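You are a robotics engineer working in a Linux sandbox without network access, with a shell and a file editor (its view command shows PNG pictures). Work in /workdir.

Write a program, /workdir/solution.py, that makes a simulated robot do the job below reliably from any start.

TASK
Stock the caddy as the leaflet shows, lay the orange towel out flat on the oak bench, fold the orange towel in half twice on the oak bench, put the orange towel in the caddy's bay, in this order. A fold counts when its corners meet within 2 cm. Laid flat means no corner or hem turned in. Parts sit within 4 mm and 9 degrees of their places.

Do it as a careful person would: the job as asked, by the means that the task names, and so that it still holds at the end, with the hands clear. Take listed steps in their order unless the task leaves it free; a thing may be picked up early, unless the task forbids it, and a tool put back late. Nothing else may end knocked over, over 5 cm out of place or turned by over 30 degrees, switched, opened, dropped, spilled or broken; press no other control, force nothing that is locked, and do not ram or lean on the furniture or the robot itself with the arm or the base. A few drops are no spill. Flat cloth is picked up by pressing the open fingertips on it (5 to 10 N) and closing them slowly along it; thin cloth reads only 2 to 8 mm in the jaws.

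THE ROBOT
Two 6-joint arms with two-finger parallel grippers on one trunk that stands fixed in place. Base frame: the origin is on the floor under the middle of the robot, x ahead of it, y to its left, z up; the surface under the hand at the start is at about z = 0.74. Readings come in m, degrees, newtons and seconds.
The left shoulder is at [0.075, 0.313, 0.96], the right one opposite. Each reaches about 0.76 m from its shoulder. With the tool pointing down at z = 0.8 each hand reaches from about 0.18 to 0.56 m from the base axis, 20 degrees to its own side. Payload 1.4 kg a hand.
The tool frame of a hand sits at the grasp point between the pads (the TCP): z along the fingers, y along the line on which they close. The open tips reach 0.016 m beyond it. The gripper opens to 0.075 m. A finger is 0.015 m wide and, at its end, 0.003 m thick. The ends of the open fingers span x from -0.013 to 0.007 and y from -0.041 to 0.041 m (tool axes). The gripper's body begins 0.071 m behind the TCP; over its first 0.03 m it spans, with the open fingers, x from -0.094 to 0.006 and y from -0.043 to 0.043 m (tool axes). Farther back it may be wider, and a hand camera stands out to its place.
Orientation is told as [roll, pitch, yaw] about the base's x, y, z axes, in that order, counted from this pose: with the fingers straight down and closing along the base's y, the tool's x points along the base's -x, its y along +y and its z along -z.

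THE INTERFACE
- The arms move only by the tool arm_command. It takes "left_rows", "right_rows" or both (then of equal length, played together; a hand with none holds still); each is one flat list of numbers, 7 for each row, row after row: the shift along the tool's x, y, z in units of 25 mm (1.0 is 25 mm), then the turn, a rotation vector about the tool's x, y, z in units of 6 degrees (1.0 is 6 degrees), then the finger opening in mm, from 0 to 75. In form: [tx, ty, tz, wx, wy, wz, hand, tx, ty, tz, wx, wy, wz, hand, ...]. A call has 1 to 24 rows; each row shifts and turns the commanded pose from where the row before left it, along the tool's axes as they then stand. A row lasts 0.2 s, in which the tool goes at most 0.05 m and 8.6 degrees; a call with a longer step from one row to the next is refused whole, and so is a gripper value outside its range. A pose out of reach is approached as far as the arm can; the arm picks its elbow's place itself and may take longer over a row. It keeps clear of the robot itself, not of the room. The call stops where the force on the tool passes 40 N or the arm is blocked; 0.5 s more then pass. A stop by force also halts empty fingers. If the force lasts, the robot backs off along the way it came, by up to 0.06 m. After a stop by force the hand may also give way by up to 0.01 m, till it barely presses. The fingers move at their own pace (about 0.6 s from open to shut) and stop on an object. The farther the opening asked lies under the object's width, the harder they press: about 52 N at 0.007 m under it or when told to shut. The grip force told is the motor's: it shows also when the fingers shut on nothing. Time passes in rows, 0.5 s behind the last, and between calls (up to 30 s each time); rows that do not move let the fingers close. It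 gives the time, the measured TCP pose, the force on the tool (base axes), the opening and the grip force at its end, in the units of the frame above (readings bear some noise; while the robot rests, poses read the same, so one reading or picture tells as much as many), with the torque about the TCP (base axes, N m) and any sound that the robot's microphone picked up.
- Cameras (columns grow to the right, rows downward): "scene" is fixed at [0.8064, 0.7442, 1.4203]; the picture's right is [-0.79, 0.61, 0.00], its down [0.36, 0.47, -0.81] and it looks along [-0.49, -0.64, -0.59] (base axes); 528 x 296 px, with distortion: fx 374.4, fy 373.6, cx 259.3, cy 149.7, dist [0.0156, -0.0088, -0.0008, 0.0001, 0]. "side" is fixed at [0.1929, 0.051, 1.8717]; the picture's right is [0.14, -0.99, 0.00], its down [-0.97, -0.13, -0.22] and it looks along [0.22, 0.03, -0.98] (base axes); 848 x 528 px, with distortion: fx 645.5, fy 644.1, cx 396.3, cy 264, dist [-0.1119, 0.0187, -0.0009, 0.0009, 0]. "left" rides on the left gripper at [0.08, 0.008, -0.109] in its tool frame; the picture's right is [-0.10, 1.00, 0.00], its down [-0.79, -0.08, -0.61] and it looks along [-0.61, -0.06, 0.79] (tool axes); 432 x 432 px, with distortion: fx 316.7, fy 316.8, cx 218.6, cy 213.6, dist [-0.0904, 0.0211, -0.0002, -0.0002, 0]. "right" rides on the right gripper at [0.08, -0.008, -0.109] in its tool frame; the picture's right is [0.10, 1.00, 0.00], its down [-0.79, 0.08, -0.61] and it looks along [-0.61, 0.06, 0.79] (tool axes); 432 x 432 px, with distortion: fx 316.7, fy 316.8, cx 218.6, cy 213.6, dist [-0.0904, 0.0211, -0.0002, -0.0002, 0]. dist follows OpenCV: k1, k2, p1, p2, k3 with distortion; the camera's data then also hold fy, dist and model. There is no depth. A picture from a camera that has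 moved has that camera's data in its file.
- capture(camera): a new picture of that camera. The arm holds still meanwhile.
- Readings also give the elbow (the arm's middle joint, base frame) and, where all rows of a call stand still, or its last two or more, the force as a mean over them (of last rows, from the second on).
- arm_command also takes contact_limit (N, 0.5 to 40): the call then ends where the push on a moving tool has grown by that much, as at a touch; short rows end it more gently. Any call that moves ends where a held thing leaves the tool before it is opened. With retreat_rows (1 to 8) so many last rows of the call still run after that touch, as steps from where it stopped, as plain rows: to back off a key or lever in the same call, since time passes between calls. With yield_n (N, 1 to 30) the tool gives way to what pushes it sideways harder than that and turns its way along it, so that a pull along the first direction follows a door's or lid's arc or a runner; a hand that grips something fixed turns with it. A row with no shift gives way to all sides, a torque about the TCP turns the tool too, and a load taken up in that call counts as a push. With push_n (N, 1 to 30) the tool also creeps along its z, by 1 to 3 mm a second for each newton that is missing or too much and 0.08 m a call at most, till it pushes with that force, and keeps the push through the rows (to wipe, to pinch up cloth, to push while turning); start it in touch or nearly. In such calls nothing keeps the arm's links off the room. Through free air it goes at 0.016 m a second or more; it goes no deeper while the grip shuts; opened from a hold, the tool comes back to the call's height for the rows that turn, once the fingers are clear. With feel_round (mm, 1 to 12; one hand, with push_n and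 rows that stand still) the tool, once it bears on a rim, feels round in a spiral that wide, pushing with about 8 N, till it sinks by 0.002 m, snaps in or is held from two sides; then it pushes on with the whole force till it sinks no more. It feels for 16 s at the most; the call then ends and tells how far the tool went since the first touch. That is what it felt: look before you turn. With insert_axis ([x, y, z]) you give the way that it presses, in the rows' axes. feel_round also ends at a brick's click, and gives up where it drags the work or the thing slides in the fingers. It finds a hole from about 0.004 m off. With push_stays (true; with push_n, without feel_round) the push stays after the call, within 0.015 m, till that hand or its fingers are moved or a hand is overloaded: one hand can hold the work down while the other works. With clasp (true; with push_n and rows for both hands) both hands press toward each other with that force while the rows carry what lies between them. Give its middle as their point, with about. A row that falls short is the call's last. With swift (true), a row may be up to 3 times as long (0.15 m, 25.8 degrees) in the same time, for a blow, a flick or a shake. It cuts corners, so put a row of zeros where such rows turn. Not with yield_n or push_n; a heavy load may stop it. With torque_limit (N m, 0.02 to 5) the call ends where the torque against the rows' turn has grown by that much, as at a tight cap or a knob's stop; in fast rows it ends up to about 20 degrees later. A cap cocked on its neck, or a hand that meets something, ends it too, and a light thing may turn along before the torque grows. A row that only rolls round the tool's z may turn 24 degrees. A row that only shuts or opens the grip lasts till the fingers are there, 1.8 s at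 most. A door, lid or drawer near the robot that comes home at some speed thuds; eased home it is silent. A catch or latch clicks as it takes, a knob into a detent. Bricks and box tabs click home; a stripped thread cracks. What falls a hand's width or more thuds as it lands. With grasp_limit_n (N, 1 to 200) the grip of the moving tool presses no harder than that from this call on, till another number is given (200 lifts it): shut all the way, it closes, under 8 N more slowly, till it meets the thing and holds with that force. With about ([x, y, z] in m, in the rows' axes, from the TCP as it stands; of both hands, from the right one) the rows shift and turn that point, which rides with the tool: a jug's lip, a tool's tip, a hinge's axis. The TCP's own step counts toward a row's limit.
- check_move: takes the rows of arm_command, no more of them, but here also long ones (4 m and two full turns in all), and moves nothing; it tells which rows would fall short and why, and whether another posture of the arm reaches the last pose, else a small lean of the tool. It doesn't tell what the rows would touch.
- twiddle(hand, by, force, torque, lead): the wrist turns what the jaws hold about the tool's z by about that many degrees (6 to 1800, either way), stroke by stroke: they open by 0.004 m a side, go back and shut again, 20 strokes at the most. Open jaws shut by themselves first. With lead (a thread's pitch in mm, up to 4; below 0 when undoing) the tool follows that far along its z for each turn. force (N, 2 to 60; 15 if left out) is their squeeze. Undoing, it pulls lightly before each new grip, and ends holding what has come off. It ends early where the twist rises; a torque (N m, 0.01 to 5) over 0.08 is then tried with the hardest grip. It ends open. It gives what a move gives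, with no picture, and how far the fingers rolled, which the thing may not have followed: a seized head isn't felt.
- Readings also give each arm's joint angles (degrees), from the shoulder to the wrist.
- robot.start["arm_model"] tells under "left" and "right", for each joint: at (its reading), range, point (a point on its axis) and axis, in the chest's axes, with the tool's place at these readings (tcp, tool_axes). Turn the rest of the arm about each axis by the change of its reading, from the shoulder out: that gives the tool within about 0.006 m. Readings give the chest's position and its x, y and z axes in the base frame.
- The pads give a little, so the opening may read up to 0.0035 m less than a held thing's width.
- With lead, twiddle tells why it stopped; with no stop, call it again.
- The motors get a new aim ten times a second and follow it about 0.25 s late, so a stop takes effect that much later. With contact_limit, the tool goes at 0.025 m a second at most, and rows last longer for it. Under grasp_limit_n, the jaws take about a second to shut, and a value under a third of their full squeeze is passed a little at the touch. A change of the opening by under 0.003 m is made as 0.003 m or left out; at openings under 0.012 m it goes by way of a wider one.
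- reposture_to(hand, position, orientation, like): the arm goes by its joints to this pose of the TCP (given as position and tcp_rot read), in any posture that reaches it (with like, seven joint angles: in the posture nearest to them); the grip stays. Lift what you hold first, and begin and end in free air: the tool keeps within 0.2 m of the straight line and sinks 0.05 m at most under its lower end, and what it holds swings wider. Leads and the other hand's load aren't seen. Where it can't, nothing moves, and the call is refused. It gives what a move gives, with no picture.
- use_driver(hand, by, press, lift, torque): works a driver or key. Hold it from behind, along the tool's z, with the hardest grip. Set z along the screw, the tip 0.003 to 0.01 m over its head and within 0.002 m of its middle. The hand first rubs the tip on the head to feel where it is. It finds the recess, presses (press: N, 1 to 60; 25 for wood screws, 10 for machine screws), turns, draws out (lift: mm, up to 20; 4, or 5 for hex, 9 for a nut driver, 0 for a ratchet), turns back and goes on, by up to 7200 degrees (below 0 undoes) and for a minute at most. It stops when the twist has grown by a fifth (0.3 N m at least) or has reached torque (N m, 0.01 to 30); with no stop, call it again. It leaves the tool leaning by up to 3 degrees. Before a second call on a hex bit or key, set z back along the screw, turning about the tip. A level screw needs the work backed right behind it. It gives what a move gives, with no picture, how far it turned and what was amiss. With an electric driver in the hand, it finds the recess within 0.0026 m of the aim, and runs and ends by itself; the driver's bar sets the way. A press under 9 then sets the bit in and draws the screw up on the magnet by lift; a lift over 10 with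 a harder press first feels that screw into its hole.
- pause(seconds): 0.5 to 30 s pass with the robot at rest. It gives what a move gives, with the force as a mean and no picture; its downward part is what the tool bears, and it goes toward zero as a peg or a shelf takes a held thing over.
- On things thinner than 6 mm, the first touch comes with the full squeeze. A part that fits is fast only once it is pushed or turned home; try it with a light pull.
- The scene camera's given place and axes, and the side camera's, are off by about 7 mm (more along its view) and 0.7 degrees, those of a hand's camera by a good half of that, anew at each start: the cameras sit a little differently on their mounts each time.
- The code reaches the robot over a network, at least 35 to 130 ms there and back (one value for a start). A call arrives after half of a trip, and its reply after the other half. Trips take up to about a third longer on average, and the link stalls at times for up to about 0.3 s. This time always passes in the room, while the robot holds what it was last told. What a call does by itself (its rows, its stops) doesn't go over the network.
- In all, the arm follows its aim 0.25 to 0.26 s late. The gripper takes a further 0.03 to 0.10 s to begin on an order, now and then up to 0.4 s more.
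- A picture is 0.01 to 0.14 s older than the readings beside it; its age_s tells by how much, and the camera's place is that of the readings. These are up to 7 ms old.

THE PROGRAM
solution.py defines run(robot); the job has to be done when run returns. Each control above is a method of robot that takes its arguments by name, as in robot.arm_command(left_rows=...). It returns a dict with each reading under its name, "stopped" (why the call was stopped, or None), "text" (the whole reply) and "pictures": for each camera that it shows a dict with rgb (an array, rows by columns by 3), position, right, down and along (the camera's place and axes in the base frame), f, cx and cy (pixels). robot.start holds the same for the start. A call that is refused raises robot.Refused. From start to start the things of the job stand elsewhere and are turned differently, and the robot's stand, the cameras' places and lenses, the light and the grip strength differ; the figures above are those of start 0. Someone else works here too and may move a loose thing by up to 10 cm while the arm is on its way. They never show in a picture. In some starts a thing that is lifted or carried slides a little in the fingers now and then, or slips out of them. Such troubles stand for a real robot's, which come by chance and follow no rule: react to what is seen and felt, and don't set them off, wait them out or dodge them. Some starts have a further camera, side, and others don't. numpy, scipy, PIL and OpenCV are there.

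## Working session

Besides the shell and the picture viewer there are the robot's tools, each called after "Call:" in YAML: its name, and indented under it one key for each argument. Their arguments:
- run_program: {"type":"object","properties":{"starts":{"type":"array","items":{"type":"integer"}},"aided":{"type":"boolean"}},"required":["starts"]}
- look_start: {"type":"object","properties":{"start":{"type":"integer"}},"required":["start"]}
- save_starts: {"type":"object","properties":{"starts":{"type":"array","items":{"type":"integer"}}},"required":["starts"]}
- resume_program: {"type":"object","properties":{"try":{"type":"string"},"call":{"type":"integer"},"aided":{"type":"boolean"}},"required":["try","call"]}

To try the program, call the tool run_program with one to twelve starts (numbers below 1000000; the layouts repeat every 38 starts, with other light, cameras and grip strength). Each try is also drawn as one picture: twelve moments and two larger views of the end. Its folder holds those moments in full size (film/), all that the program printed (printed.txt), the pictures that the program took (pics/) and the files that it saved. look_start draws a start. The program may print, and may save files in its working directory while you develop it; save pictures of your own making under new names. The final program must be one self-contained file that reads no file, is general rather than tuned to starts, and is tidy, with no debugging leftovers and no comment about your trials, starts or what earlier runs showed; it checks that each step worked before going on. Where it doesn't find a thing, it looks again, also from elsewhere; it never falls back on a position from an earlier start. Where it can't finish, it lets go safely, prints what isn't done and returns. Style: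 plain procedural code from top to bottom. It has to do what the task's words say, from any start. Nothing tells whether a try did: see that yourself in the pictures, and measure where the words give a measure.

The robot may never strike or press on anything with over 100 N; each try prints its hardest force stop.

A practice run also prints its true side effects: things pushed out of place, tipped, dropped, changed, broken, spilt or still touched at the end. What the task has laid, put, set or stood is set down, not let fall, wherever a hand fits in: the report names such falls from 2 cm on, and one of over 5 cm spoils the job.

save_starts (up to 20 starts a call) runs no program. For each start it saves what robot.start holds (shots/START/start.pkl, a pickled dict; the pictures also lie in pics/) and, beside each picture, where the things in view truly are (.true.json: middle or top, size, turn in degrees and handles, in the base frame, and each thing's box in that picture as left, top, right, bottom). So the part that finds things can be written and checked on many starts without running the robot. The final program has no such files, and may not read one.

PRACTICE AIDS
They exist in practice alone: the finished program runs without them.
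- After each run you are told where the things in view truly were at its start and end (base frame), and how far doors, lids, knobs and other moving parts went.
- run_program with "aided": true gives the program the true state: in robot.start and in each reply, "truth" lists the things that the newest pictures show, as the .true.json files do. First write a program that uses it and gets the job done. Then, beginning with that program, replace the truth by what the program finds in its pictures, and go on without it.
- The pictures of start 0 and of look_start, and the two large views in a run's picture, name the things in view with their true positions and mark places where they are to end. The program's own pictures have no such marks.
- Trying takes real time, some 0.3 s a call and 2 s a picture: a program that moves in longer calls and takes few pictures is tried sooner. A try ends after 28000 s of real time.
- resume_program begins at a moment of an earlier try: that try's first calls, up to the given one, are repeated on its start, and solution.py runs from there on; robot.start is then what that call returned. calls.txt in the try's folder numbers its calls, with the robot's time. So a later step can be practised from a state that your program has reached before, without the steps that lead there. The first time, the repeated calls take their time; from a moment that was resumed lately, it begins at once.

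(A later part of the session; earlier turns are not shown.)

```bash
cd /workdir; cat > tt.py <<'E'
import json,glob,numpy as np
def truth(s):
    T={}
    for f in glob.glob(f'shots/{s}/pics/*.true.json'):
        for t in json.load(open(f))['things']: T[t['name']]=t
    return T
if __name__=='__main__':
  names=set()
  for s in range(40):
    T=truth(s); names|=set(T)
    c=T['grey cleaning caddy'];t=T['beige supplies tray'];w=T['orange towel'];b=T['oak bench'];y=T['yellow key brush']
    print(s,'cad',c['centre'][:2],c['yaw'],'tray',t['centre'][:2],t['yaw'],'yel',y['centre'],'tow',w['centre'][:2],w['lies_open'],'bench',b['top'],'leaf',T.get('caddy leaflet',{}).get('centre'),len(T))
  print(names)
E
python3 tt.py
cat > mont.py <<'E'
import pickle,cv2,numpy as np,sys
def load(s): return pickle.load(open(f'shots/{s}/start.pkl','rb'))
if __name__=='__main__':
  for k in range(0,40,12):
    ims=[]
    for s in range(k,k+12):
        if s<40:
            im=load(s)['pictures']['scene']['rgb'][:,:,::-1].copy(); cv2.putText(im,str(s),(5,20),0,.7,(0,255,0),2)
        else: im=np.zeros((296,528,3),np.uint8)
        ims.append(im)
    cv2.imwrite(f'v/scene{k}.png',np.vstack([np.hstack(ims[i:i+3]) for i in range(0,12,3)]))
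E
python3 mont.py
```

```text
0 cad [0.407, -0.29] -10.0 tray [0.418, 0.387] -93.0 yel [0.605, 0.29, 0.794] tow [0.464, 0.112] 0.38 bench [0.607, 0.03, 0.74] leaf None 12
1 cad [0.46, -0.345] -93.0 tray [0.336, 0.336] -83.0 yel [0.633, 0.315, 0.794] tow [0.35, 0.088] 0.38 bench [0.557, 0.03, 0.74] leaf [0.679, 0.039, 0.873] 13
2 cad [0.507, -0.415] -79.0 tray [0.396, 0.332] -86.0 yel [0.512, 0.277, 0.798] tow [0.391, 0.036] 0.39 bench [0.607, -0.02, 0.74] leaf None 12
3 cad [0.332, -0.326] -171.0 tray [0.323, 0.281] -86.0 yel [0.51, 0.3, 0.794] tow [0.414, 0.062] 0.38 bench [0.557, -0.02, 0.74] leaf [0.704, -0.046, 0.873] 13
4 cad [0.535, -0.339] -27.0 tray [0.483, 0.334] -88.0 yel [0.763, 0.344, 0.794] tow [0.505, 0.096] 0.42 bench [0.707, 0.03, 0.74] leaf None 12
5 cad [0.473, -0.293] 22.0 tray [0.424, 0.318] -89.0 yel [0.59, 0.271, 0.794] tow [0.514, 0.112] 0.38 bench [0.658, 0.03, 0.74] leaf None 12
6 cad [0.451, -0.374] 66.0 tray [0.364, 0.378] -93.0 yel [0.494, 0.276, 0.794] tow [0.414, 0.112] 0.38 bench [0.557, 0.03, 0.74] leaf None 12
7 cad [0.446, -0.377] 63.0 tray [0.386, 0.349] -87.0 yel [0.624, 0.342, 0.794] tow [0.422, 0.105] 0.4 bench [0.607, 0.03, 0.74] leaf None 12
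8 cad [0.414, -0.446] -95.0 tray [0.391, 0.291] -93.0 yel [0.492, 0.251, 0.798] tow [0.341, 0.014] 0.41 bench [0.557, -0.07, 0.74] leaf [0.741, -0.097, 0.873] 13
9 cad [0.554, -0.425] -1.0 tray [0.505, 0.24] -89.0 yel [0.699, 0.154, 0.794] tow [0.514, -0.069] 0.41 bench [0.707, -0.12, 0.74] leaf None 12
10 cad [0.499, -0.39] 2.0 tray [0.493, 0.298] -92.0 yel [0.665, 0.284, 0.794] tow [0.564, 0.062] 0.38 bench [0.707, -0.02, 0.74] leaf None 12
11 cad [0.321, -0.293] -4.0 tray [0.329, 0.242] -82.0 yel [0.519, 0.219, 0.794] tow [0.414, 0.012] 0.38 bench [0.557, -0.07, 0.74] leaf [0.734, -0.18, 0.873] 13
12 cad [0.472, -0.315] -90.0 tray [0.429, 0.382] -103.0 yel [0.64, 0.346, 0.794] tow [0.451, 0.13] 0.44 bench [0.658, 0.03, 0.74] leaf None 12
13 cad [0.524, -0.368] 75.0 tray [0.325, 0.388] -85.0 yel [0.537, 0.329, 0.794] tow [0.349, 0.116] 0.39 bench [0.557, 0.03, 0.74] leaf [0.711, 0.065, 0.873] 13
14 cad [0.444, -0.334] -20.0 tray [0.413, 0.355] -94.0 yel [0.632, 0.297, 0.794] tow [0.405, 0.091] 0.39 bench [0.607, 0.03, 0.74] leaf None 12
15 cad [0.419, -0.312] -106.0 tray [0.399, 0.329] -88.0 yel [0.665, 0.283, 0.794] tow [0.411, 0.1] 0.4 bench [0.607, 0.03, 0.74] leaf None 12
16 cad [0.461, -0.405] -104.0 tray [0.375, 0.311] -98.0 yel [0.565, 0.28, 0.794] tow [0.398, 0.02] 0.37 bench [0.607, -0.02, 0.74] leaf None 12
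17 cad [0.462, -0.335] 6.0 tray [0.457, 0.255] -81.0 yel [0.556, 0.235, 0.798] tow [0.514, 0.012] 0.38 bench [0.658, -0.07, 0.74] leaf None 12
18 cad [0.511, -0.36] 14.0 tray [0.447, 0.367] -79.0 yel [0.569, 0.294, 0.794] tow [0.476, 0.091] 0.46 bench [0.658, 0.03, 0.74] leaf None 12
19 cad [0.46, -0.437] 75.0 tray [0.405, 0.29] -94.0 yel [0.497, 0.247, 0.798] tow [0.379, 0.061] 0.38 bench [0.607, -0.02, 0.74] leaf None 12
20 cad [0.478, -0.295] -14.0 tray [0.473, 0.271] -83.0 yel [0.652, 0.234, 0.794] tow [0.514, 0.043] 0.4 bench [0.707, -0.07, 0.74] leaf None 12
21 cad [0.419, -0.318] -82.0 tray [0.403, 0.284] -86.0 yel [0.61, 0.301, 0.794] tow [0.413, 0.029] 0.4 bench [0.607, -0.02, 0.74] leaf None 12
22 cad [0.439, -0.261] -1.0 tray [0.442, 0.346] -96.0 yel [0.602, 0.348, 0.794] tow [0.514, 0.112] 0.38 bench [0.658, 0.03, 0.74] leaf None 12
23 cad [0.428, -0.438] -12.0 tray [0.404, 0.233] -91.0 yel [0.543, 0.127, 0.794] tow [0.464, -0.038] 0.38 bench [0.607, -0.12, 0.74] leaf None 12
24 cad [0.416, -0.301] -2.0 tray [0.376, 0.291] -84.0 yel [0.657, 0.223, 0.794] tow [0.405, 0.076] 0.41 bench [0.607, -0.02, 0.74] leaf None 12
25 cad [0.391, -0.383] -4.0 tray [0.431, 0.24] -93.0 yel [0.623, 0.091, 0.794] tow [0.424, -0.047] 0.41 bench [0.607, -0.12, 0.74] leaf None 12
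26 cad [0.465, -0.442] -88.0 tray [0.371, 0.264] -86.0 yel [0.562, 0.208, 0.794] tow [0.421, 0.03] 0.41 bench [0.607, -0.07, 0.74] leaf None 11
27 cad [0.451, -0.306] 90.0 tray [0.432, 0.258] -86.0 yel [0.615, 0.18, 0.794] tow [0.465, 0.023] 0.4 bench [0.658, -0.07, 0.74] leaf None 12
28 cad [0.369, -0.373] -167.0 tray [0.355, 0.344] -94.0 yel [0.491, 0.222, 0.794] tow [0.414, 0.062] 0.38 bench [0.557, -0.02, 0.74] leaf None 12
29 cad [0.449, -0.355] 87.0 tray [0.369, 0.277] -85.0 yel [0.522, 0.227, 0.794] tow [0.399, 0.056] 0.4 bench [0.607, -0.02, 0.74] leaf None 12
30 cad [0.365, -0.455] -20.0 tray [0.323, 0.242] -90.0 yel [0.594, 0.223, 0.794] tow [0.373, 0.031] 0.4 bench [0.557, -0.07, 0.74] leaf [0.688, -0.026, 0.873] 13
31 cad [0.466, -0.382] -9.0 tray [0.351, 0.345] -89.0 yel [0.635, 0.346, 0.794] tow [0.356, 0.117] 0.4 bench [0.557, 0.03, 0.74] leaf [0.749, -0.066, 0.873] 13
32 cad [0.475, -0.305] -104.0 tray [0.418, 0.325] -86.0 yel [0.62, 0.276, 0.794] tow [0.469, 0.111] 0.42 bench [0.658, 0.03, 0.74] leaf None 12
33 cad [0.497, -0.355] -10.0 tray [0.429, 0.334] -87.0 yel [0.627, 0.285, 0.794] tow [0.459, 0.13] 0.41 bench [0.658, 0.03, 0.74] leaf None 12
34 cad [0.469, -0.28] -12.0 tray [0.441, 0.336] -88.0 yel [0.592, 0.292, 0.794] tow [0.452, 0.092] 0.4 bench [0.658, 0.03, 0.74] leaf None 12
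35 cad [0.455, -0.198] -4.0 tray [0.428, 0.325] -89.0 yel [0.632, 0.306, 0.794] tow [0.483, 0.093] 0.4 bench [0.658, 0.03, 0.74] leaf None 12
36 cad [0.455, -0.452] -87.0 tray [0.408, 0.266] -80.0 yel [0.507, 0.247, 0.798] tow [0.394, 0.018] 0.39 bench [0.607, -0.07, 0.74] leaf None 12
37 cad [0.543, -0.425] 17.0 tray [0.485, 0.282] -91.0 yel [0.668, 0.168, 0.794] tow [0.517, 0.009] 0.4 bench [0.707, -0.07, 0.74] leaf None 12
38 cad [0.407, -0.29] -10.0 tray [0.418, 0.387] -93.0 yel [0.605, 0.29, 0.794] tow [0.464, 0.112] 0.38 bench [0.607, 0.03, 0.74] leaf None 12
39 cad [0.46, -0.345] -93.0 tray [0.336, 0.336] -83.0 yel [0.633, 0.315, 0.794] tow [0.35, 0.088] 0.38 bench [0.557, 0.03, 0.74] leaf [0.679, 0.039, 0.873] 13
{'white swab tube', 'blue screen spray', 'purple lube bottle', 'pink keycap puller', 'grey cleaning caddy', 'yellow key brush', 'caddy leaflet', 'orange towel', "caddy's bay", 'beige supplies tray', 'oak bench', 'green gel tub', 'red air blower'}
```

View /workdir/v/scene0.png

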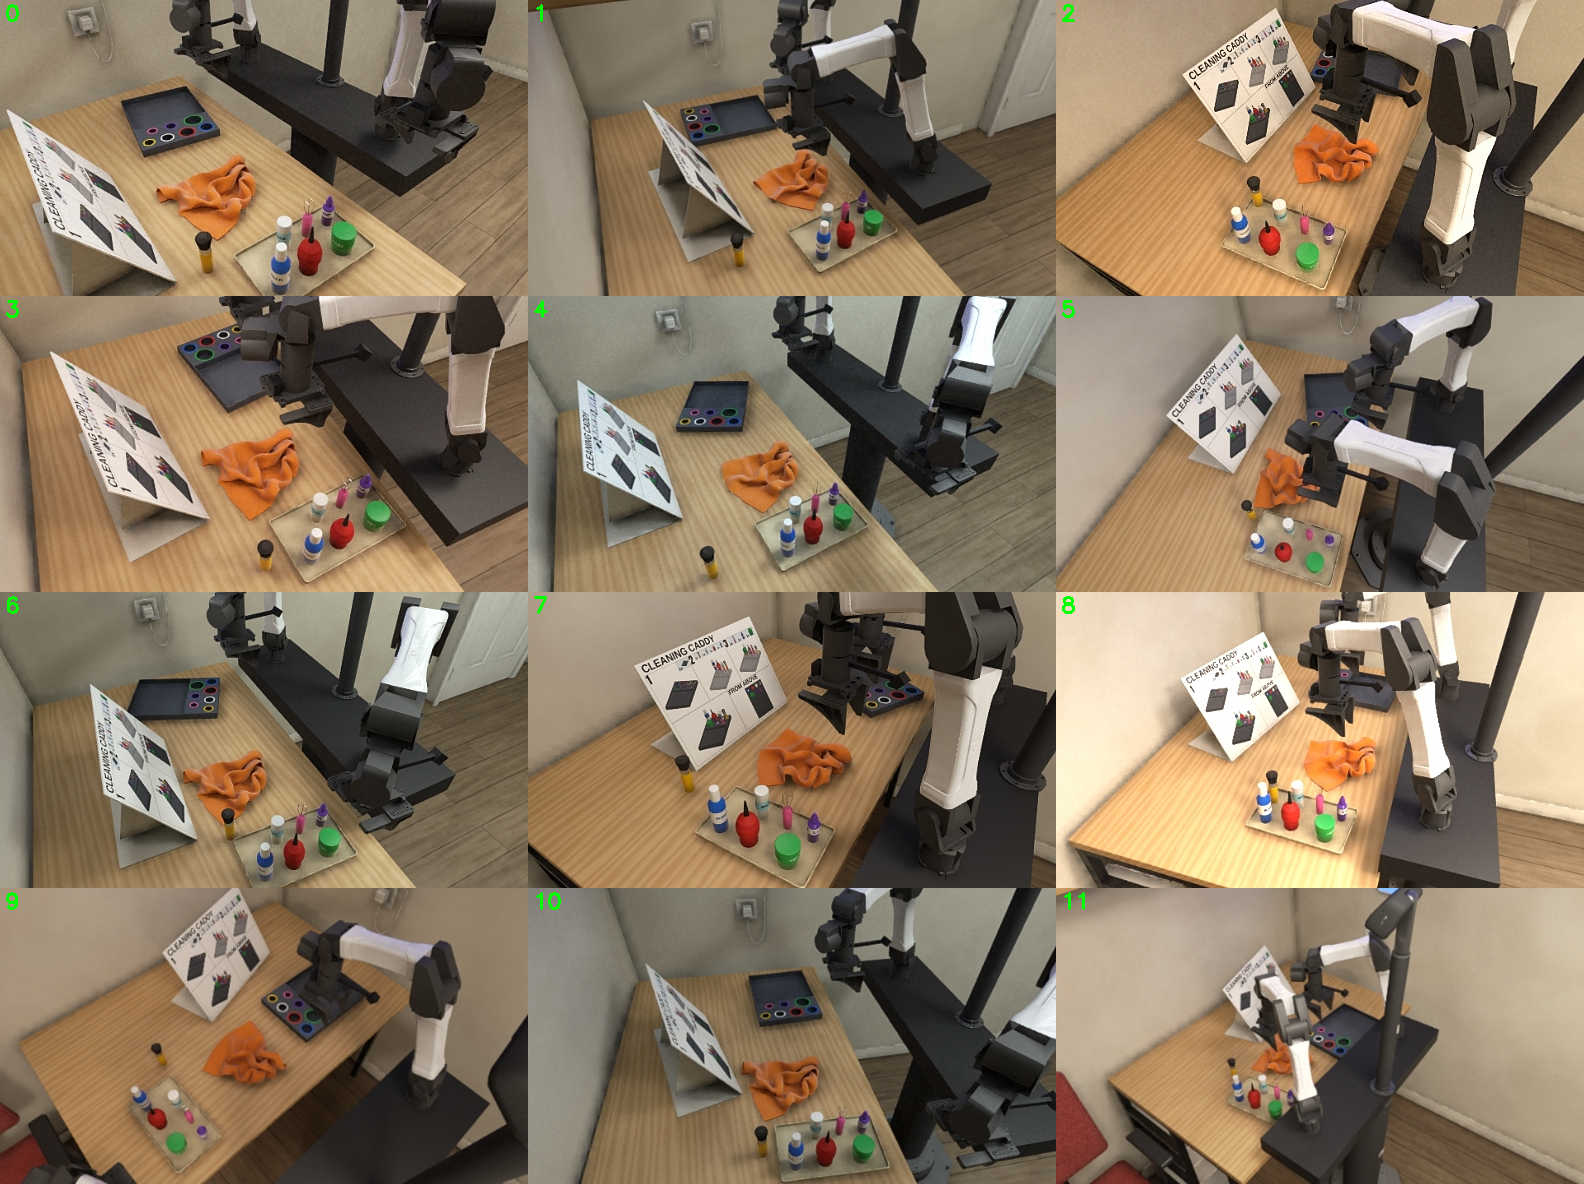

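```bash
cd /workdir; python3 -c "
from mont import *
for k in (0,6):
  ims=[]
  for s in range(k,k+6):
    im=load(s)['pictures']['side']['rgb'][:,:,::-1].copy(); cv2.putText(im,str(s),(5,20),0,.7,(0,255,0),2); ims.append(im)
  cv2.imwrite(f'v/side{k}.png',np.vstack([np.hstack(ims[i:i+2]) for i in range(0,6,2)]))
"
```

```text
(no output)
```

View /workdir/v/side0.png

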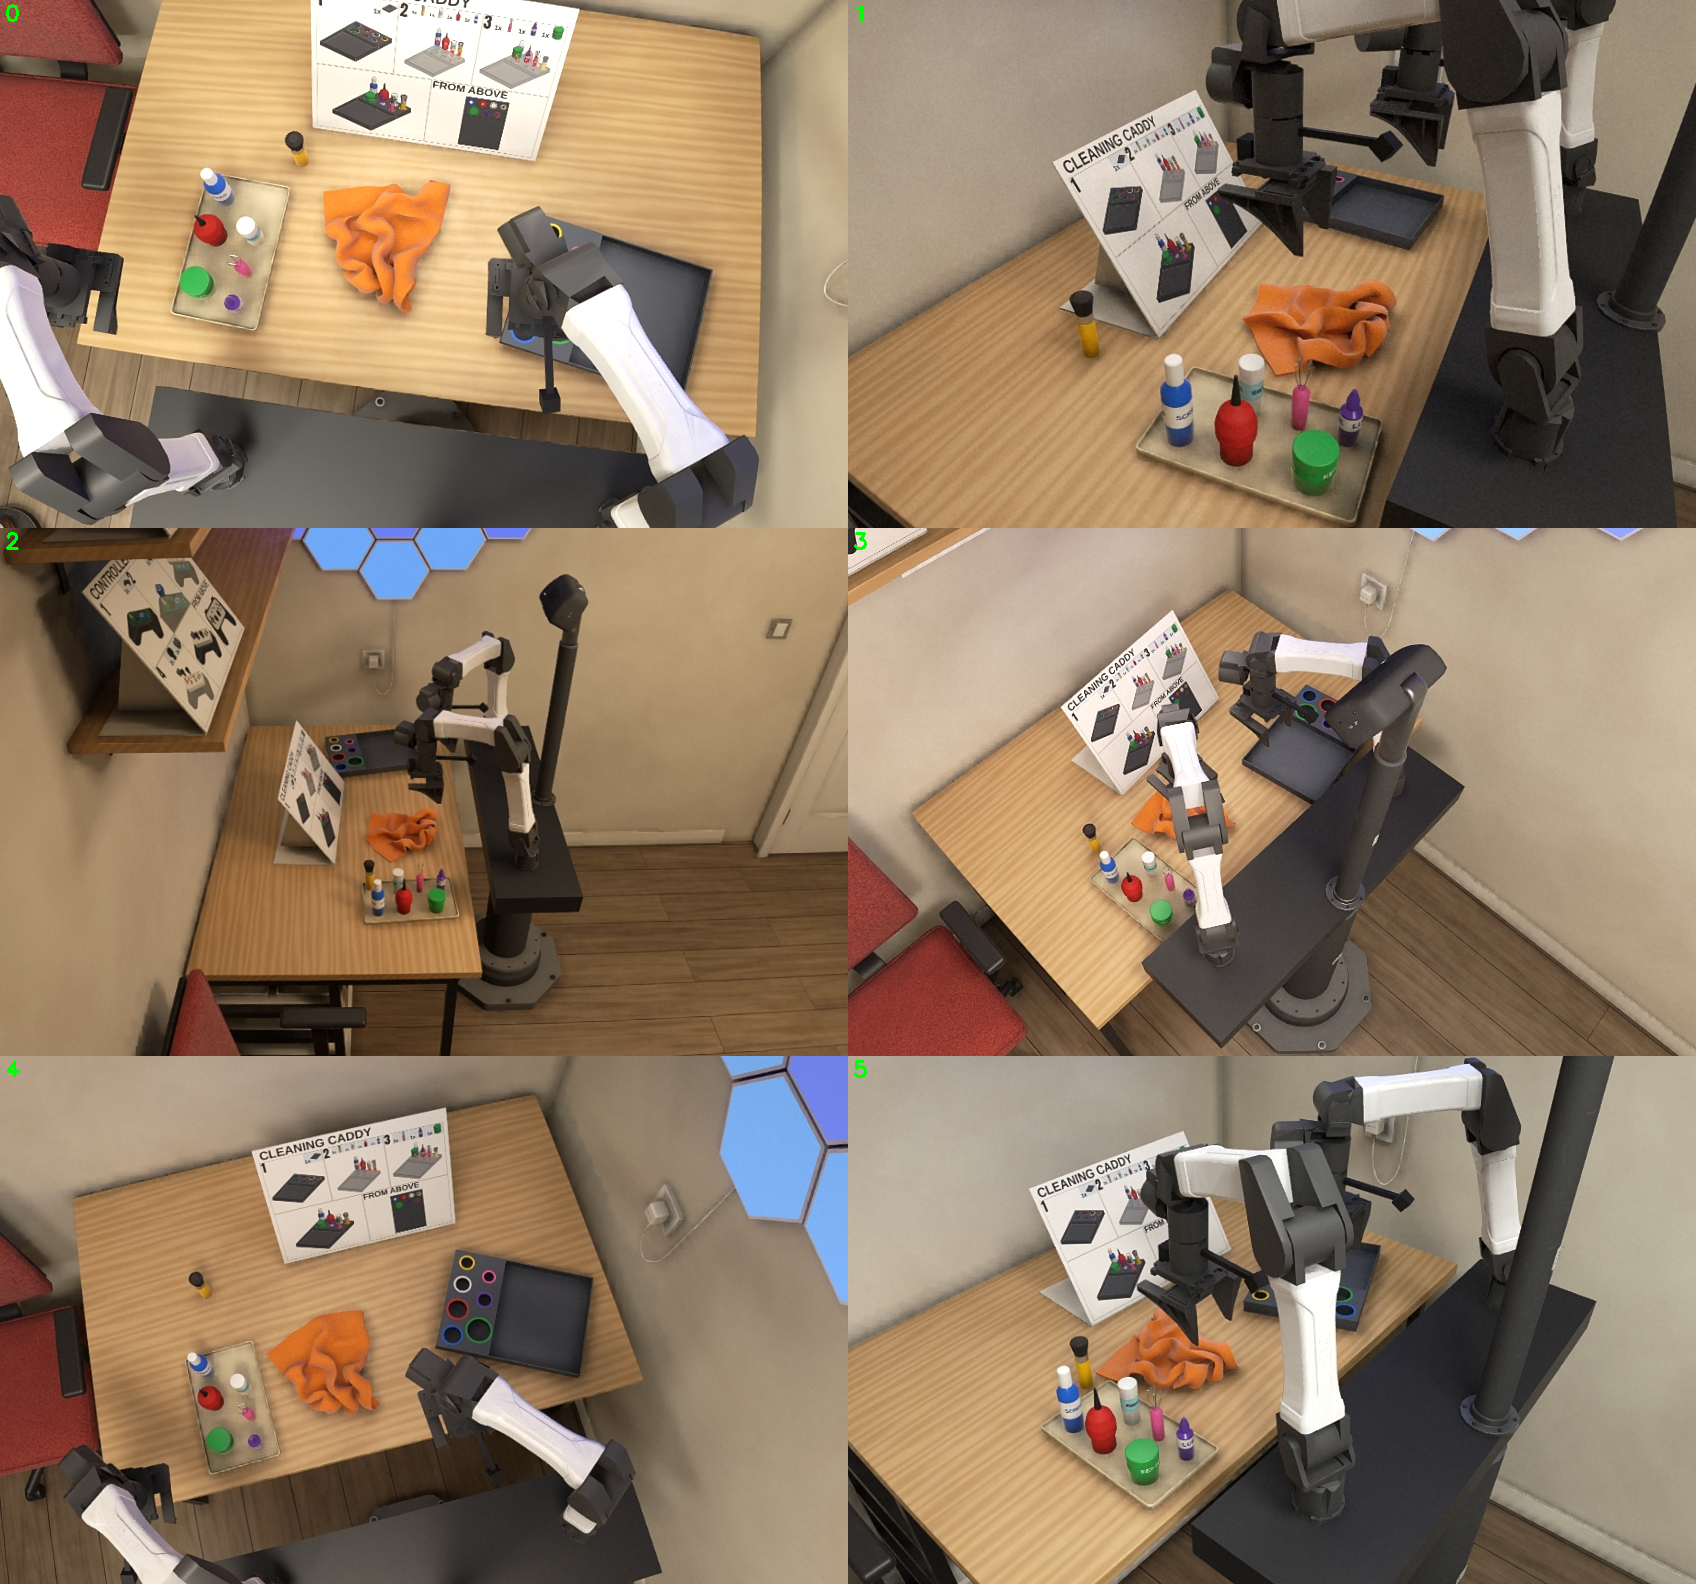

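```bash
cd /workdir; python3 -c "
from mont import *
im=load(0)['pictures']['side']['rgb'][:,:,::-1]
a=cv2.resize(im[0:170,300:590],None,fx=5,fy=5,interpolation=cv2.INTER_CUBIC)
im=load(1)['pictures']['side']['rgb'][:,:,::-1]
b=cv2.resize(im[340:528,270:560],None,fx=5,fy=5,interpolation=cv2.INTER_CUBIC)
cv2.imwrite('v/a.png',np.vstack([a,b]))
"
```

```text
(no output)
```

View /workdir/v/a.png

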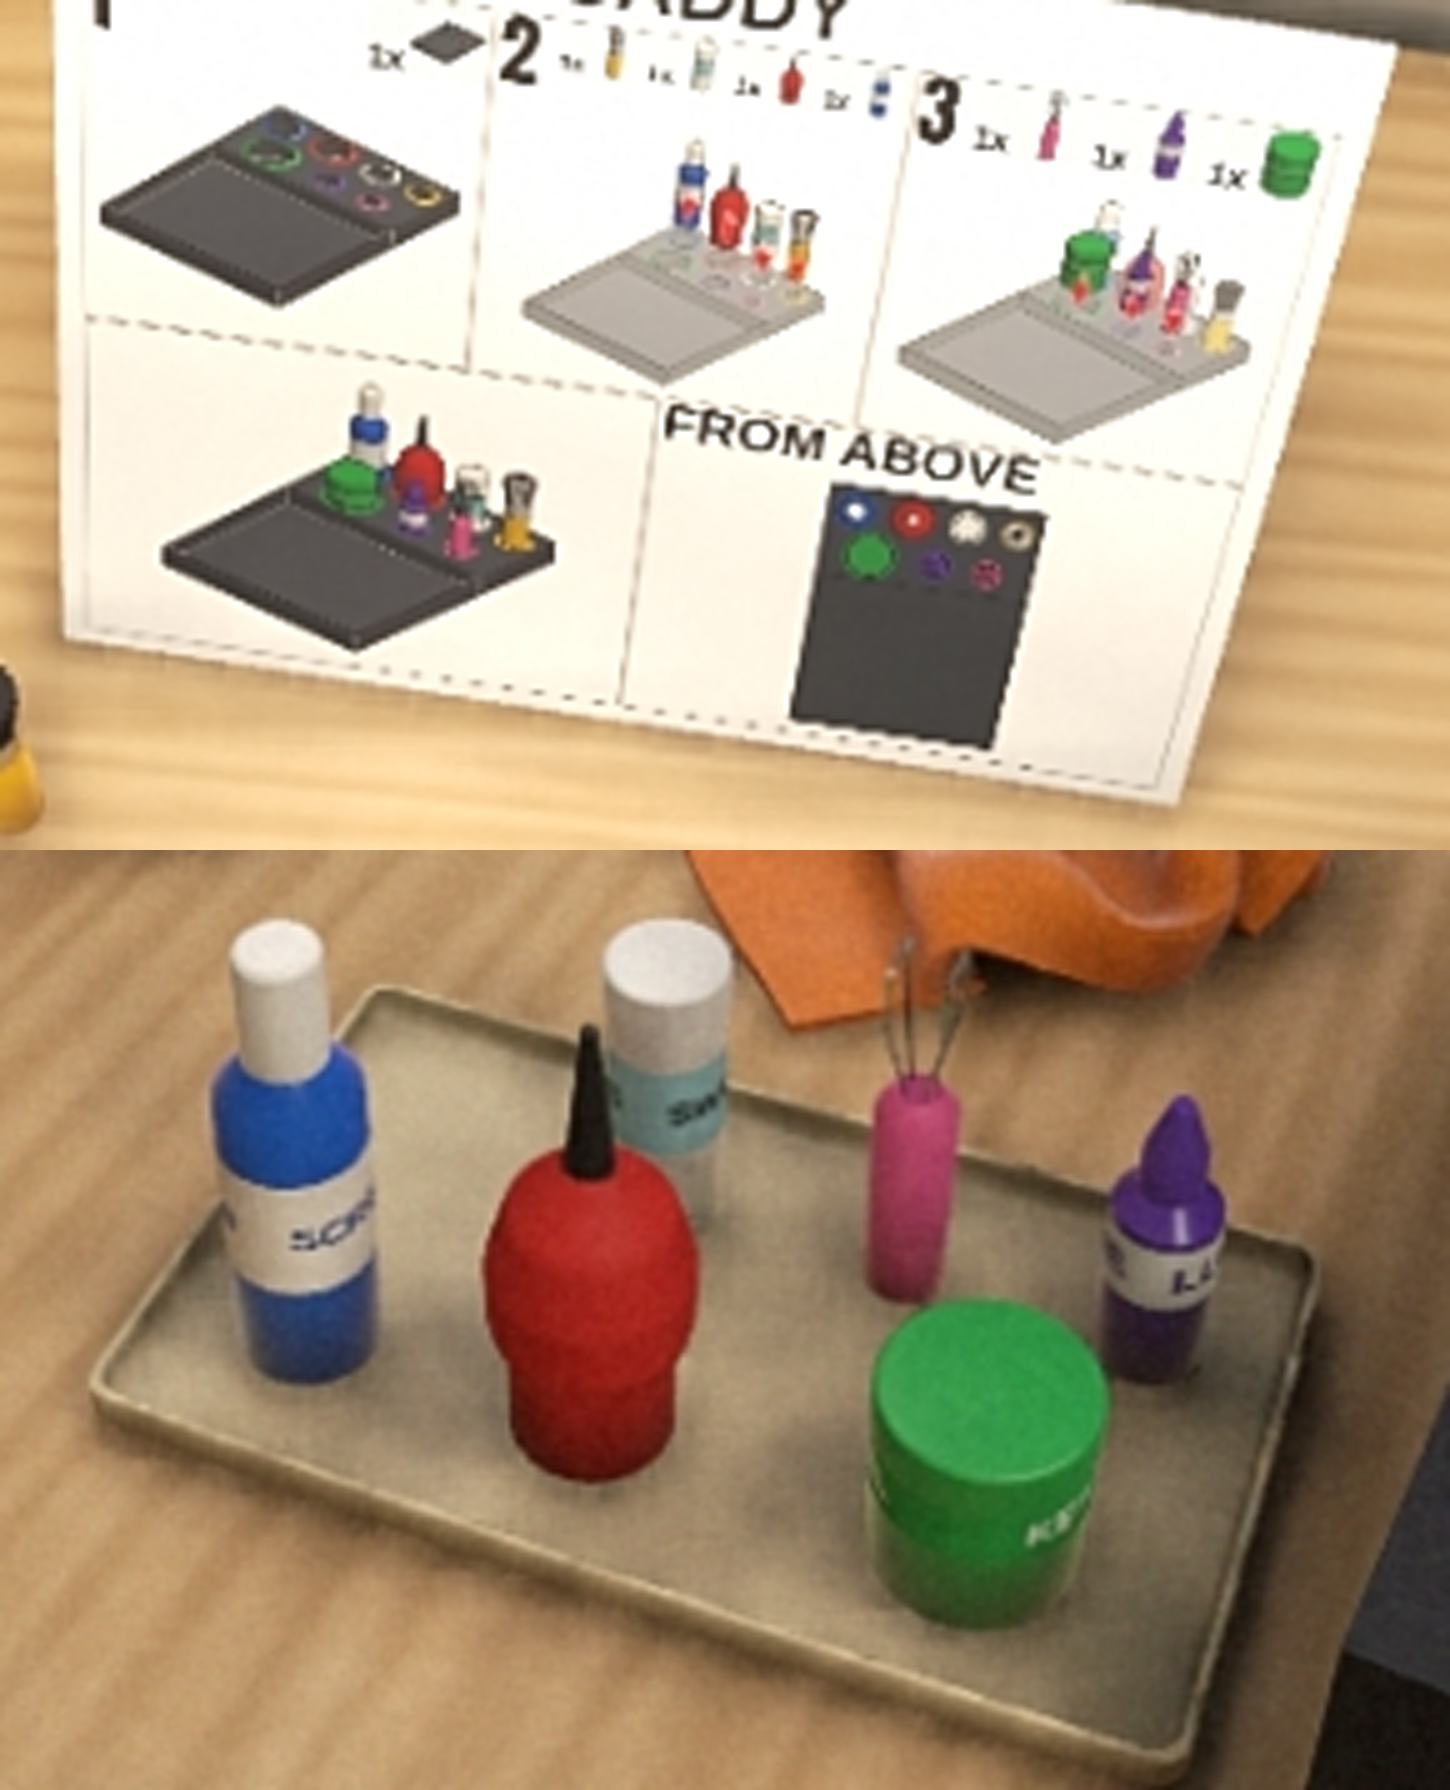

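```bash
cd /workdir; cat > solution.py <<'E'
import numpy as np, time, os, sys
def run(robot):
    print(os.getcwd(), os.listdir('.'), sys.version)
    print([a for a in dir(robot) if not a.startswith('__')])
    print(robot.start.keys())
    def show(r):
        print(r['time'], r['right_position'], r['right_tcp_rot'], r['right_contact_force'], r['stopped'], list(r.get('pictures',{})))
    t=time.time()
    r=robot.arm_command(right_rows=[0,0,0,0,0,0,75]); print(r['text']); print(r.keys()); show(r)
    for i in range(3):
        show(robot.arm_command(right_rows=[0,0,0,0,0,0,75]))
    for i in range(3):
        show(robot.arm_command(right_rows=[-2,0,0,0,0,0,75]))
    for i in range(3):
        show(robot.arm_command(right_rows=[0,0,0,0,0,0,75]))
    for i in range(6):
        show(robot.arm_command(right_rows=[0.08,0,0,0,0,0,75]))
    for i in range(6):
        show(robot.arm_command(right_rows=[0,0,0.08,0,0,0,75]))
    for i in range(6):
        show(robot.arm_command(right_rows=[0,0,-0.08,0,0,0,75]))
    for i in range(6):
        show(robot.arm_command(right_rows=[0,0.08,0,0,0,0,75]))
    print('wall',time.time()-t); t=time.time()
    r=robot.capture(camera='right'); print(r['text'], r.keys())
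    print('wall',time.time()-t); t=time.time()
    r=robot.check_move(right_rows=[-20,0,0,0,0,0,75]); print(r)
    r=robot.pause(seconds=5); print(r['text'])
    print('wall',time.time()-t); t=time.time()
E
```

```text
(no output)
```

Call:
run_program:
  starts: [0]
  aided: true

```text
start 0: the program ran to its end; ended at 35 s after 37 calls; force stops 0; side effects: none; picture: runs/003_start0/film.png
truly, at the start (base frame, m): grey cleaning caddy middle [0.407, -0.29, 0.754], turned -10.0 degrees; blue screen spray middle [0.515, 0.417, 0.808], turned -93.0 degrees; red air blower middle [0.44, 0.419, 0.808], turned -93.0 degrees; white swab tube middle [0.446, 0.347, 0.787], turned -93.0 degrees; yellow key brush middle [0.605, 0.29, 0.794], turned 172.0 degrees; green gel tub middle [0.345, 0.425, 0.772], turned -93.0 degrees; purple lube bottle middle [0.318, 0.354, 0.786], turned -93.0 degrees; pink keycap puller middle [0.381, 0.351, 0.798], turned -93.0 degrees; orange towel middle [0.464, 0.112, 0.758], its own corners [[0.428, 0.151, 0.743], [0.353, 0.051, 0.75], [0.599, 0.05, 0.743], [0.55, 0.24, 0.744]], 38% lying open; oak bench top [0.607, 0.03, 0.74], turned -90.0 degrees; caddy's bay top [0.396, -0.347, 0.746], turned -10.0 degrees; beige supplies tray middle [0.418, 0.387, 0.746], turned -93.0 degrees
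truly, at the end (base frame, m): grey cleaning caddy middle [0.407, -0.29, 0.754], turned -10.0 degrees; blue screen spray middle [0.515, 0.417, 0.808], turned -93.0 degrees; red air blower middle [0.44, 0.419, 0.808], turned -93.0 degrees; white swab tube middle [0.446, 0.347, 0.787], turned -93.0 degrees; yellow key brush middle [0.605, 0.29, 0.794], turned 172.0 degrees; green gel tub middle [0.345, 0.425, 0.772], turned -93.0 degrees; purple lube bottle middle [0.318, 0.354, 0.786], turned -93.0 degrees; pink keycap puller middle [0.381, 0.351, 0.798], turned -93.0 degrees; orange towel middle [0.464, 0.112, 0.758], its own corners [[0.428, 0.151, 0.743], [0.353, 0.051, 0.75], [0.599, 0.05, 0.743], [0.55, 0.24, 0.744]], 38% lying open; oak bench top [0.607, 0.03, 0.74], turned -90.0 degrees; caddy's bay top [0.396, -0.347, 0.746], turned -10.0 degrees; beige supplies tray middle [0.418, 0.387, 0.746], turned -93.0 degrees; caddy leaflet middle [0.763, 0.069, 0.873], turned -91.0 degrees
 'tilt': 0, 'foot_top_z': [0.744, 0.872]}, {'name': 'red air blower', 'centre': [0.44, 0.419, 0.808], 'size': [0.05, 0.05, 0.128], 'yaw': -93.0, 'tilt': 0, 'foot_top_z': [0.744, 0.872]}, {'name': 'white swab tube', 'centre': [0.446, 0.347, 0.787], 'size': [0.032, 0.032, 0.086], 'yaw': -93.0, 'tilt': 0, 'foot_top_z': [0.744, 0.83]}, {'name': 'yellow key brush', 'centre': [0.605, 0.29, 0.794], 'size': [0.032, 0.032, 0.108], 'yaw': 172.0, 'tilt': 0, 'foot_top_z': [0.74, 0.848]}, {'name': 'green gel tub', 'centre': [0.345, 0.425, 0.772], 'size': [0.052, 0.052, 0.056], 'yaw': -93.0, 'tilt': 0, 'foot_top_z': [0.744, 0.8]}, {'name': 'purple lube bottle', 'centre': [0.318, 0.354, 0.786], 'size': [0.027, 0.027, 0.084], 'yaw': -93.0, 'tilt': 0, 'foot_top_z': [0.744, 0.828]}, {'name': 'pink keycap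 puller', 'centre': [0.381, 0.351, 0.798], 'size': [0.021, 0.021, 0.108], 'yaw': -93.0, 'tilt': 0, 'foot_top_z': [0.744, 0.852]}, {'name': 'orange towel', 'centre': [0.464, 0.112, 0.758], 'corners': [[0.55, 0.24, 0.744], [0.382, 0.156, 0.771], [0.353, 0.051, 0.75], [0.591, 0.013, 0.75]], 'top_z': 0.795, 'own_corners': [[0.428, 0.151, 0.743], [0.353, 0.051, 0.75], [0.599, 0.05, 0.743], [0.55, 0.24, 0.744]], 'lies_open': 0.38}, {'name': 'oak bench', 'top': [0.607, 0.03, 0.74], 'size': [1.2, 0.78], 'yaw': -90.0}, {'name': "caddy's bay", 'top': [0.396, -0.347, 0.746], 'size': [0.234, 0.205], 'yaw': -10.0}, {'name': 'beige supplies tray', 'centre': [0.418, 0.387, 0.746], 'size': [0.16, 0.27, 0.013], 'yaw': -93.0, 'tilt': 0, 'foot_top_z': [0.74, 0.753]}, {'name': 'caddy leaflet', 'centre': [0.763, 0.069, 0.873], 'size': [0.42, 0.193, 0.265], 'yaw': -91.0, 'tilt': 0, 'foot_top_z': [0.74, 1.005]}], 'pictures': {}}
time: 34.7
left_position: [0.233, 0.4893, 1.0115]
left_tcp_rot: [0.9, 0.0, 0.2]
left_contact_force: [0.5, 0.4, -0.1]
left_mean force: [0.0, 0.08, -0.11]
left_moment: [-0.02, 0.04, 0.01]
left_grip_width: 0.0749
left_grip_force: 0.0
left_joint angles: [-40.7, 3.3, 0.0, 94.0, 82.2, 90.7, -40.5]
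left_elbow: [0.0871, 0.323, 1.224]
right_position: [0.4093, -0.1063, 0.9629]
right_tcp_rot: [-0.2, -0.7, 0.2]
right_contact_force: [-2.4, -2.4, -1.5]
right_mean force: [-3.13, -1.9, -1.21]
right_moment: [0.01, -0.04, 0.0]
right_grip_width: 0.0749
right_grip_force: 0.1
right_joint angles: [26.4, 39.3, 0.0, 55.5, 84.7, 90.5, 26.2]
right_elbow: [0.228, -0.217, 1.164]
chest position: [0.0, -0.0, 0.9599]
chest axes: [[1.0, 0.0, 0.0], [0.0, 1.0, 0.0], [0.0, 0.0, 1.0]]
wall 6.415824890136719
```

```bash
cd /workdir; ls -R | grep -v shots | head -40
```

```text
.:
mont.py
pics
runs
solution.py
start0
tt.py
v

./pics:

./runs:
003_start0

./runs/003_start0:
calls.txt
film
film.png
pics
printed.txt
solution.py

./runs/003_start0/film:
00_0s.png
01_5s.png
02_5s.png
03_10s.png
04_15s.png
05_15s.png
06_20s.png
07_20s.png
08_25s.png
09_35s.png
10_35s.png
11_35s.png

./runs/003_start0/pics:
000_left.json
000_left.png
000_right.json
```

```bash
cd /workdir; cut -c1-700 runs/003_start0/printed.txt | head -110; head -5 runs/003_start0/calls.txt; ls runs/003_start0/pics
```

```text
/workdir/runs/003_start0 ['.link', 'solution.py', 'printed.txt', 'pics'] 3.13.15 (main, Aug  5 2026, 12:25:43) [GCC 15.3.0]
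['Refused', '_answer', '_n', 'start']
dict_keys(['stopped', 'text', 'time', 'left_position', 'left_tcp_rot', 'left_contact_force', 'left_moment', 'left_grip_width', 'left_grip_force', 'left_joint angles', 'left_elbow', 'right_position', 'right_tcp_rot', 'right_contact_force', 'right_moment', 'right_grip_width', 'right_grip_force', 'right_joint angles', 'right_elbow', 'chest position', 'chest axes', 'truth', 'pictures', 'arm_model'])
time: 0.8
left_position: [0.2331, 0.4893, 1.0116]
left_tcp_rot: [0.9, 0.0, 0.2]
left_contact_force: [0.0, -0.5, -0.5]
left_mean force: [0.05, -0.07, -0.23]
left_moment: [-0.02, 0.02, 0.02]
left_grip_width: 0.0749
left_grip_force: 0.1
left_joint angles: [-40.7, 3.3, 0.0, 94.0, 82.2, 90.7, -40.5]
left_elbow: [0.0871, 0.323, 1.224]
right_position: [0.3118, -0.1162, 0.9647]
right_tcp_rot: [-0.7, 0.2, 0.2]
right_contact_force: [0.3, -0.8, 0.3]
right_mean force: [-0.1, -0.33, 0.21]
right_moment: [0.01, 0.04, 0.01]
right_grip_width: 0.0749
right_grip_force: 0.2
right_joint angles: [32.1, 17.3, 0.0, 88.1, 75.1, 90.4, 31.9]
right_elbow: [0.1439, -0.2479, 1.2119]
right joints allow a turn about the tool's z of: [80.0, -160.0]
chest position: [0.0, -0.0, 0.9599]
chest axes: [[1.0, 0.0, 0.0], [0.0, 1.0, 0.0], [0.0, 0.0, 1.0]]
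dict_keys(['stopped', 'text', 'time', 'left_position', 'left_tcp_rot', 'left_contact_force', 'left_mean force', 'left_moment', 'left_grip_width', 'left_grip_force', 'left_joint angles', 'left_elbow', 'right_position', 'right_tcp_rot', 'right_contact_force', 'right_mean force', 'right_moment', 'right_grip_width', 'right_grip_force', 'right_joint angles', 'right_elbow', "right joints allow a turn about the tool's z of", 'chest position', 'chest axes', 'truth', 'pictures'])
0.8 [0.3118, -0.1162, 0.9647] [-0.7, 0.2, 0.2] [0.3, -0.8, 0.3] None []
1.7 [0.3118, -0.1162, 0.9647] [-0.7, 0.2, 0.2] [0.7, 0.2, -0.6] None []
2.5 [0.3118, -0.1162, 0.9647] [-0.7, 0.2, 0.2] [0.1, 0.3, 0.2] None []
3.3 [0.3118, -0.1162, 0.9647] [-0.7, 0.2, 0.2] [0.2, 0.2, 0.8] None []
4.2 [0.3605, -0.1163, 0.9646] [-0.5, -0.1, 0.1] [-4.1, -1.3, -1.4] None []
5.0 [0.4136, -0.1137, 0.9684] [-0.4, -0.3, 0.0] [-2.8, -1.1, -1.1] None []
5.8 [0.4212, -0.1136, 0.9636] [-0.5, -0.2, 0.0] [1.0, 2.0, 0.7] None []
6.7 [0.4212, -0.1136, 0.9635] [-0.5, -0.2, 0.0] [1.0, 0.8, 0.2] None []
7.5 [0.4212, -0.1137, 0.9635] [-0.5, -0.2, 0.0] [1.2, 0.9, 0.6] None []
8.4 [0.4212, -0.1137, 0.9635] [-0.5, -0.2, 0.0] [0.2, 1.3, 0.2] None []
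9.2 [0.4192, -0.1144, 0.9591] [-0.7, 0.4, 0.0] [3.1, 1.2, 1.7] None []
10.1 [0.4175, -0.1154, 0.9575] [-0.8, 0.5, 0.0] [2.9, 1.9, 0.8] None []
10.9 [0.4148, -0.1161, 0.9571] [-0.8, 0.5, 0.0] [4.0, 1.4, 0.9] None []
11.8 [0.4128, -0.1167, 0.958] [-0.8, 0.5, 0.1] [3.6, 1.8, 0.4] None []
12.6 [0.4114, -0.1173, 0.957] [-0.8, 0.4, 0.1] [3.8, 2.2, 1.4] None []
13.5 [0.4095, -0.1173, 0.9567] [-0.8, 0.5, 0.2] [2.3, 0.3, 0.8] None []
14.3 [0.4099, -0.1176, 0.9552] [-0.7, 0.4, 0.2] [3.5, 2.2, 2.3] None []
15.1 [0.4088, -0.1179, 0.9524] [-0.8, 0.5, 0.2] [-1.0, -0.6, -0.6] None []
16.1 [0.4085, -0.1182, 0.9506] [-0.8, 0.5, 0.2] [0.8, 0.7, 0.1] None []
16.9 [0.4093, -0.1177, 0.95] [-0.7, 0.3, 0.2] [3.1, 1.8, 1.0] None []
17.7 [0.4086, -0.1178, 0.9484] [-0.8, 0.4, 0.2] [3.6, 1.2, 0.0] None []
18.6 [0.4083, -0.1181, 0.9456] [-0.8, 0.5, 0.1] [3.4, 1.8, 2.1] None []
19.4 [0.4082, -0.118, 0.9457] [-0.8, 0.5, 0.2] [1.5, 0.8, 0.0] None []
20.3 [0.4077, -0.1185, 0.9465] [-0.9, 0.6, 0.2] [-0.7, -0.1, -1.2] None []
21.1 [0.4086, -0.118, 0.9493] [-0.8, 0.4, 0.2] [-1.7, -0.4, -3.0] None []
22.1 [0.4092, -0.1182, 0.952] [-0.7, 0.3, 0.1] [-4.5, -1.4, -1.7] None []
22.9 [0.4087, -0.1181, 0.9541] [-0.7, 0.3, 0.1] [-4.1, -1.6, -2.7] None []
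23.8 [0.4083, -0.1181, 0.9556] [-0.8, 0.4, 0.2] [-1.5, -0.8, -1.8] None []
24.6 [0.409, -0.1169, 0.9576] [-0.6, 0.1, 0.1] [-3.0, -2.5, -1.8] None []
25.4 [0.4095, -0.1156, 0.9592] [-0.5, -0.2, 0.1] [-2.3, -1.7, -0.7] None []
26.2 [0.4101, -0.1132, 0.9614] [-0.3, -0.5, 0.1] [-2.9, -1.5, -1.7] None []
27.1 [0.4096, -0.1113, 0.9623] [-0.3, -0.6, 0.1] [-5.7, -3.2, -2.2] None []
27.9 [0.4092, -0.1095, 0.9626] [-0.2, -0.7, 0.1] [-2.6, -1.1, -0.6] None []
28.8 [0.4092, -0.1065, 0.9627] [-0.2, -0.6, 0.2] [-5.5, -3.8, -1.9] None []
wall 36.99589228630066
taken dict_keys(['stopped', 'text', 'taken', 'truth', 'pictures'])
wall 1.1114561557769775
{'stopped': None, 'text': 'right hand would fall short: row 1 (row 1: joint 4 at its end (1 is at the shoulder); short by 0.486 m and 0.0 degrees; no clear posture reaches the last pose from here)', 'right hand would fall short': 'row 1 (row 1: joint 4 at its end (1 is at the shoulder); short by 0.486 m and 0.0 degrees; no clear posture reaches the last pose from here)', 'truth': [{'name': 'grey cleaning caddy', 'centre': [0.407, -0.29, 0.754], 'size': [0.24, 0.328, 0.028], 'yaw': -10.0, 'tilt': 0, 'foot_top_z': [0.74, 0.768]}, {'name': 'blue screen spray', 'centre': [0.515, 0.417, 0.808], 'size': [0.036, 0.036, 0.128], 'yaw': -93.0, 'tilt': 0, 'foot_top_z': [0.744, 0.872]}, {'name': 'red ai
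time: 34.7
left_position: [0.233, 0.4893, 1.0115]
left_tcp_rot: [0.9, 0.0, 0.2]
left_contact_force: [0.5, 0.4, -0.1]
left_mean force: [0.0, 0.08, -0.11]
left_moment: [-0.02, 0.04, 0.01]
left_grip_width: 0.0749
left_grip_force: 0.0
left_joint angles: [-40.7, 3.3, 0.0, 94.0, 82.2, 90.7, -40.5]
left_elbow: [0.0871, 0.323, 1.224]
right_position: [0.4093, -0.1063, 0.9629]
right_tcp_rot: [-0.2, -0.7, 0.2]
right_contact_force: [-2.4, -2.4, -1.5]
right_mean force: [-3.13, -1.9, -1.21]
right_moment: [0.01, -0.04, 0.0]
right_grip_width: 0.0749
right_grip_force: 0.1
right_joint angles: [26.4, 39.3, 0.0, 55.5, 84.7, 90.5, 26.2]
right_elbow: [0.228, -0.217, 1.164]
chest position: [0.0, -0.0, 0.9599]
chest axes: [[1.0, 0.0, 0.0], [0.0, 1.0, 0.0], [0.0, 0.0, 1.0]]
wall 6.415824890136719
1 0.8 s arm_command
2 1.7 s arm_command
3 2.5 s arm_command
4 3.3 s arm_command
5 4.2 s arm_command
000_left.json
000_left.png
000_right.json
000_right.png
000_scene.json
000_scene.png
000_side.json
000_side.png
040_right.json
040_right.png
```

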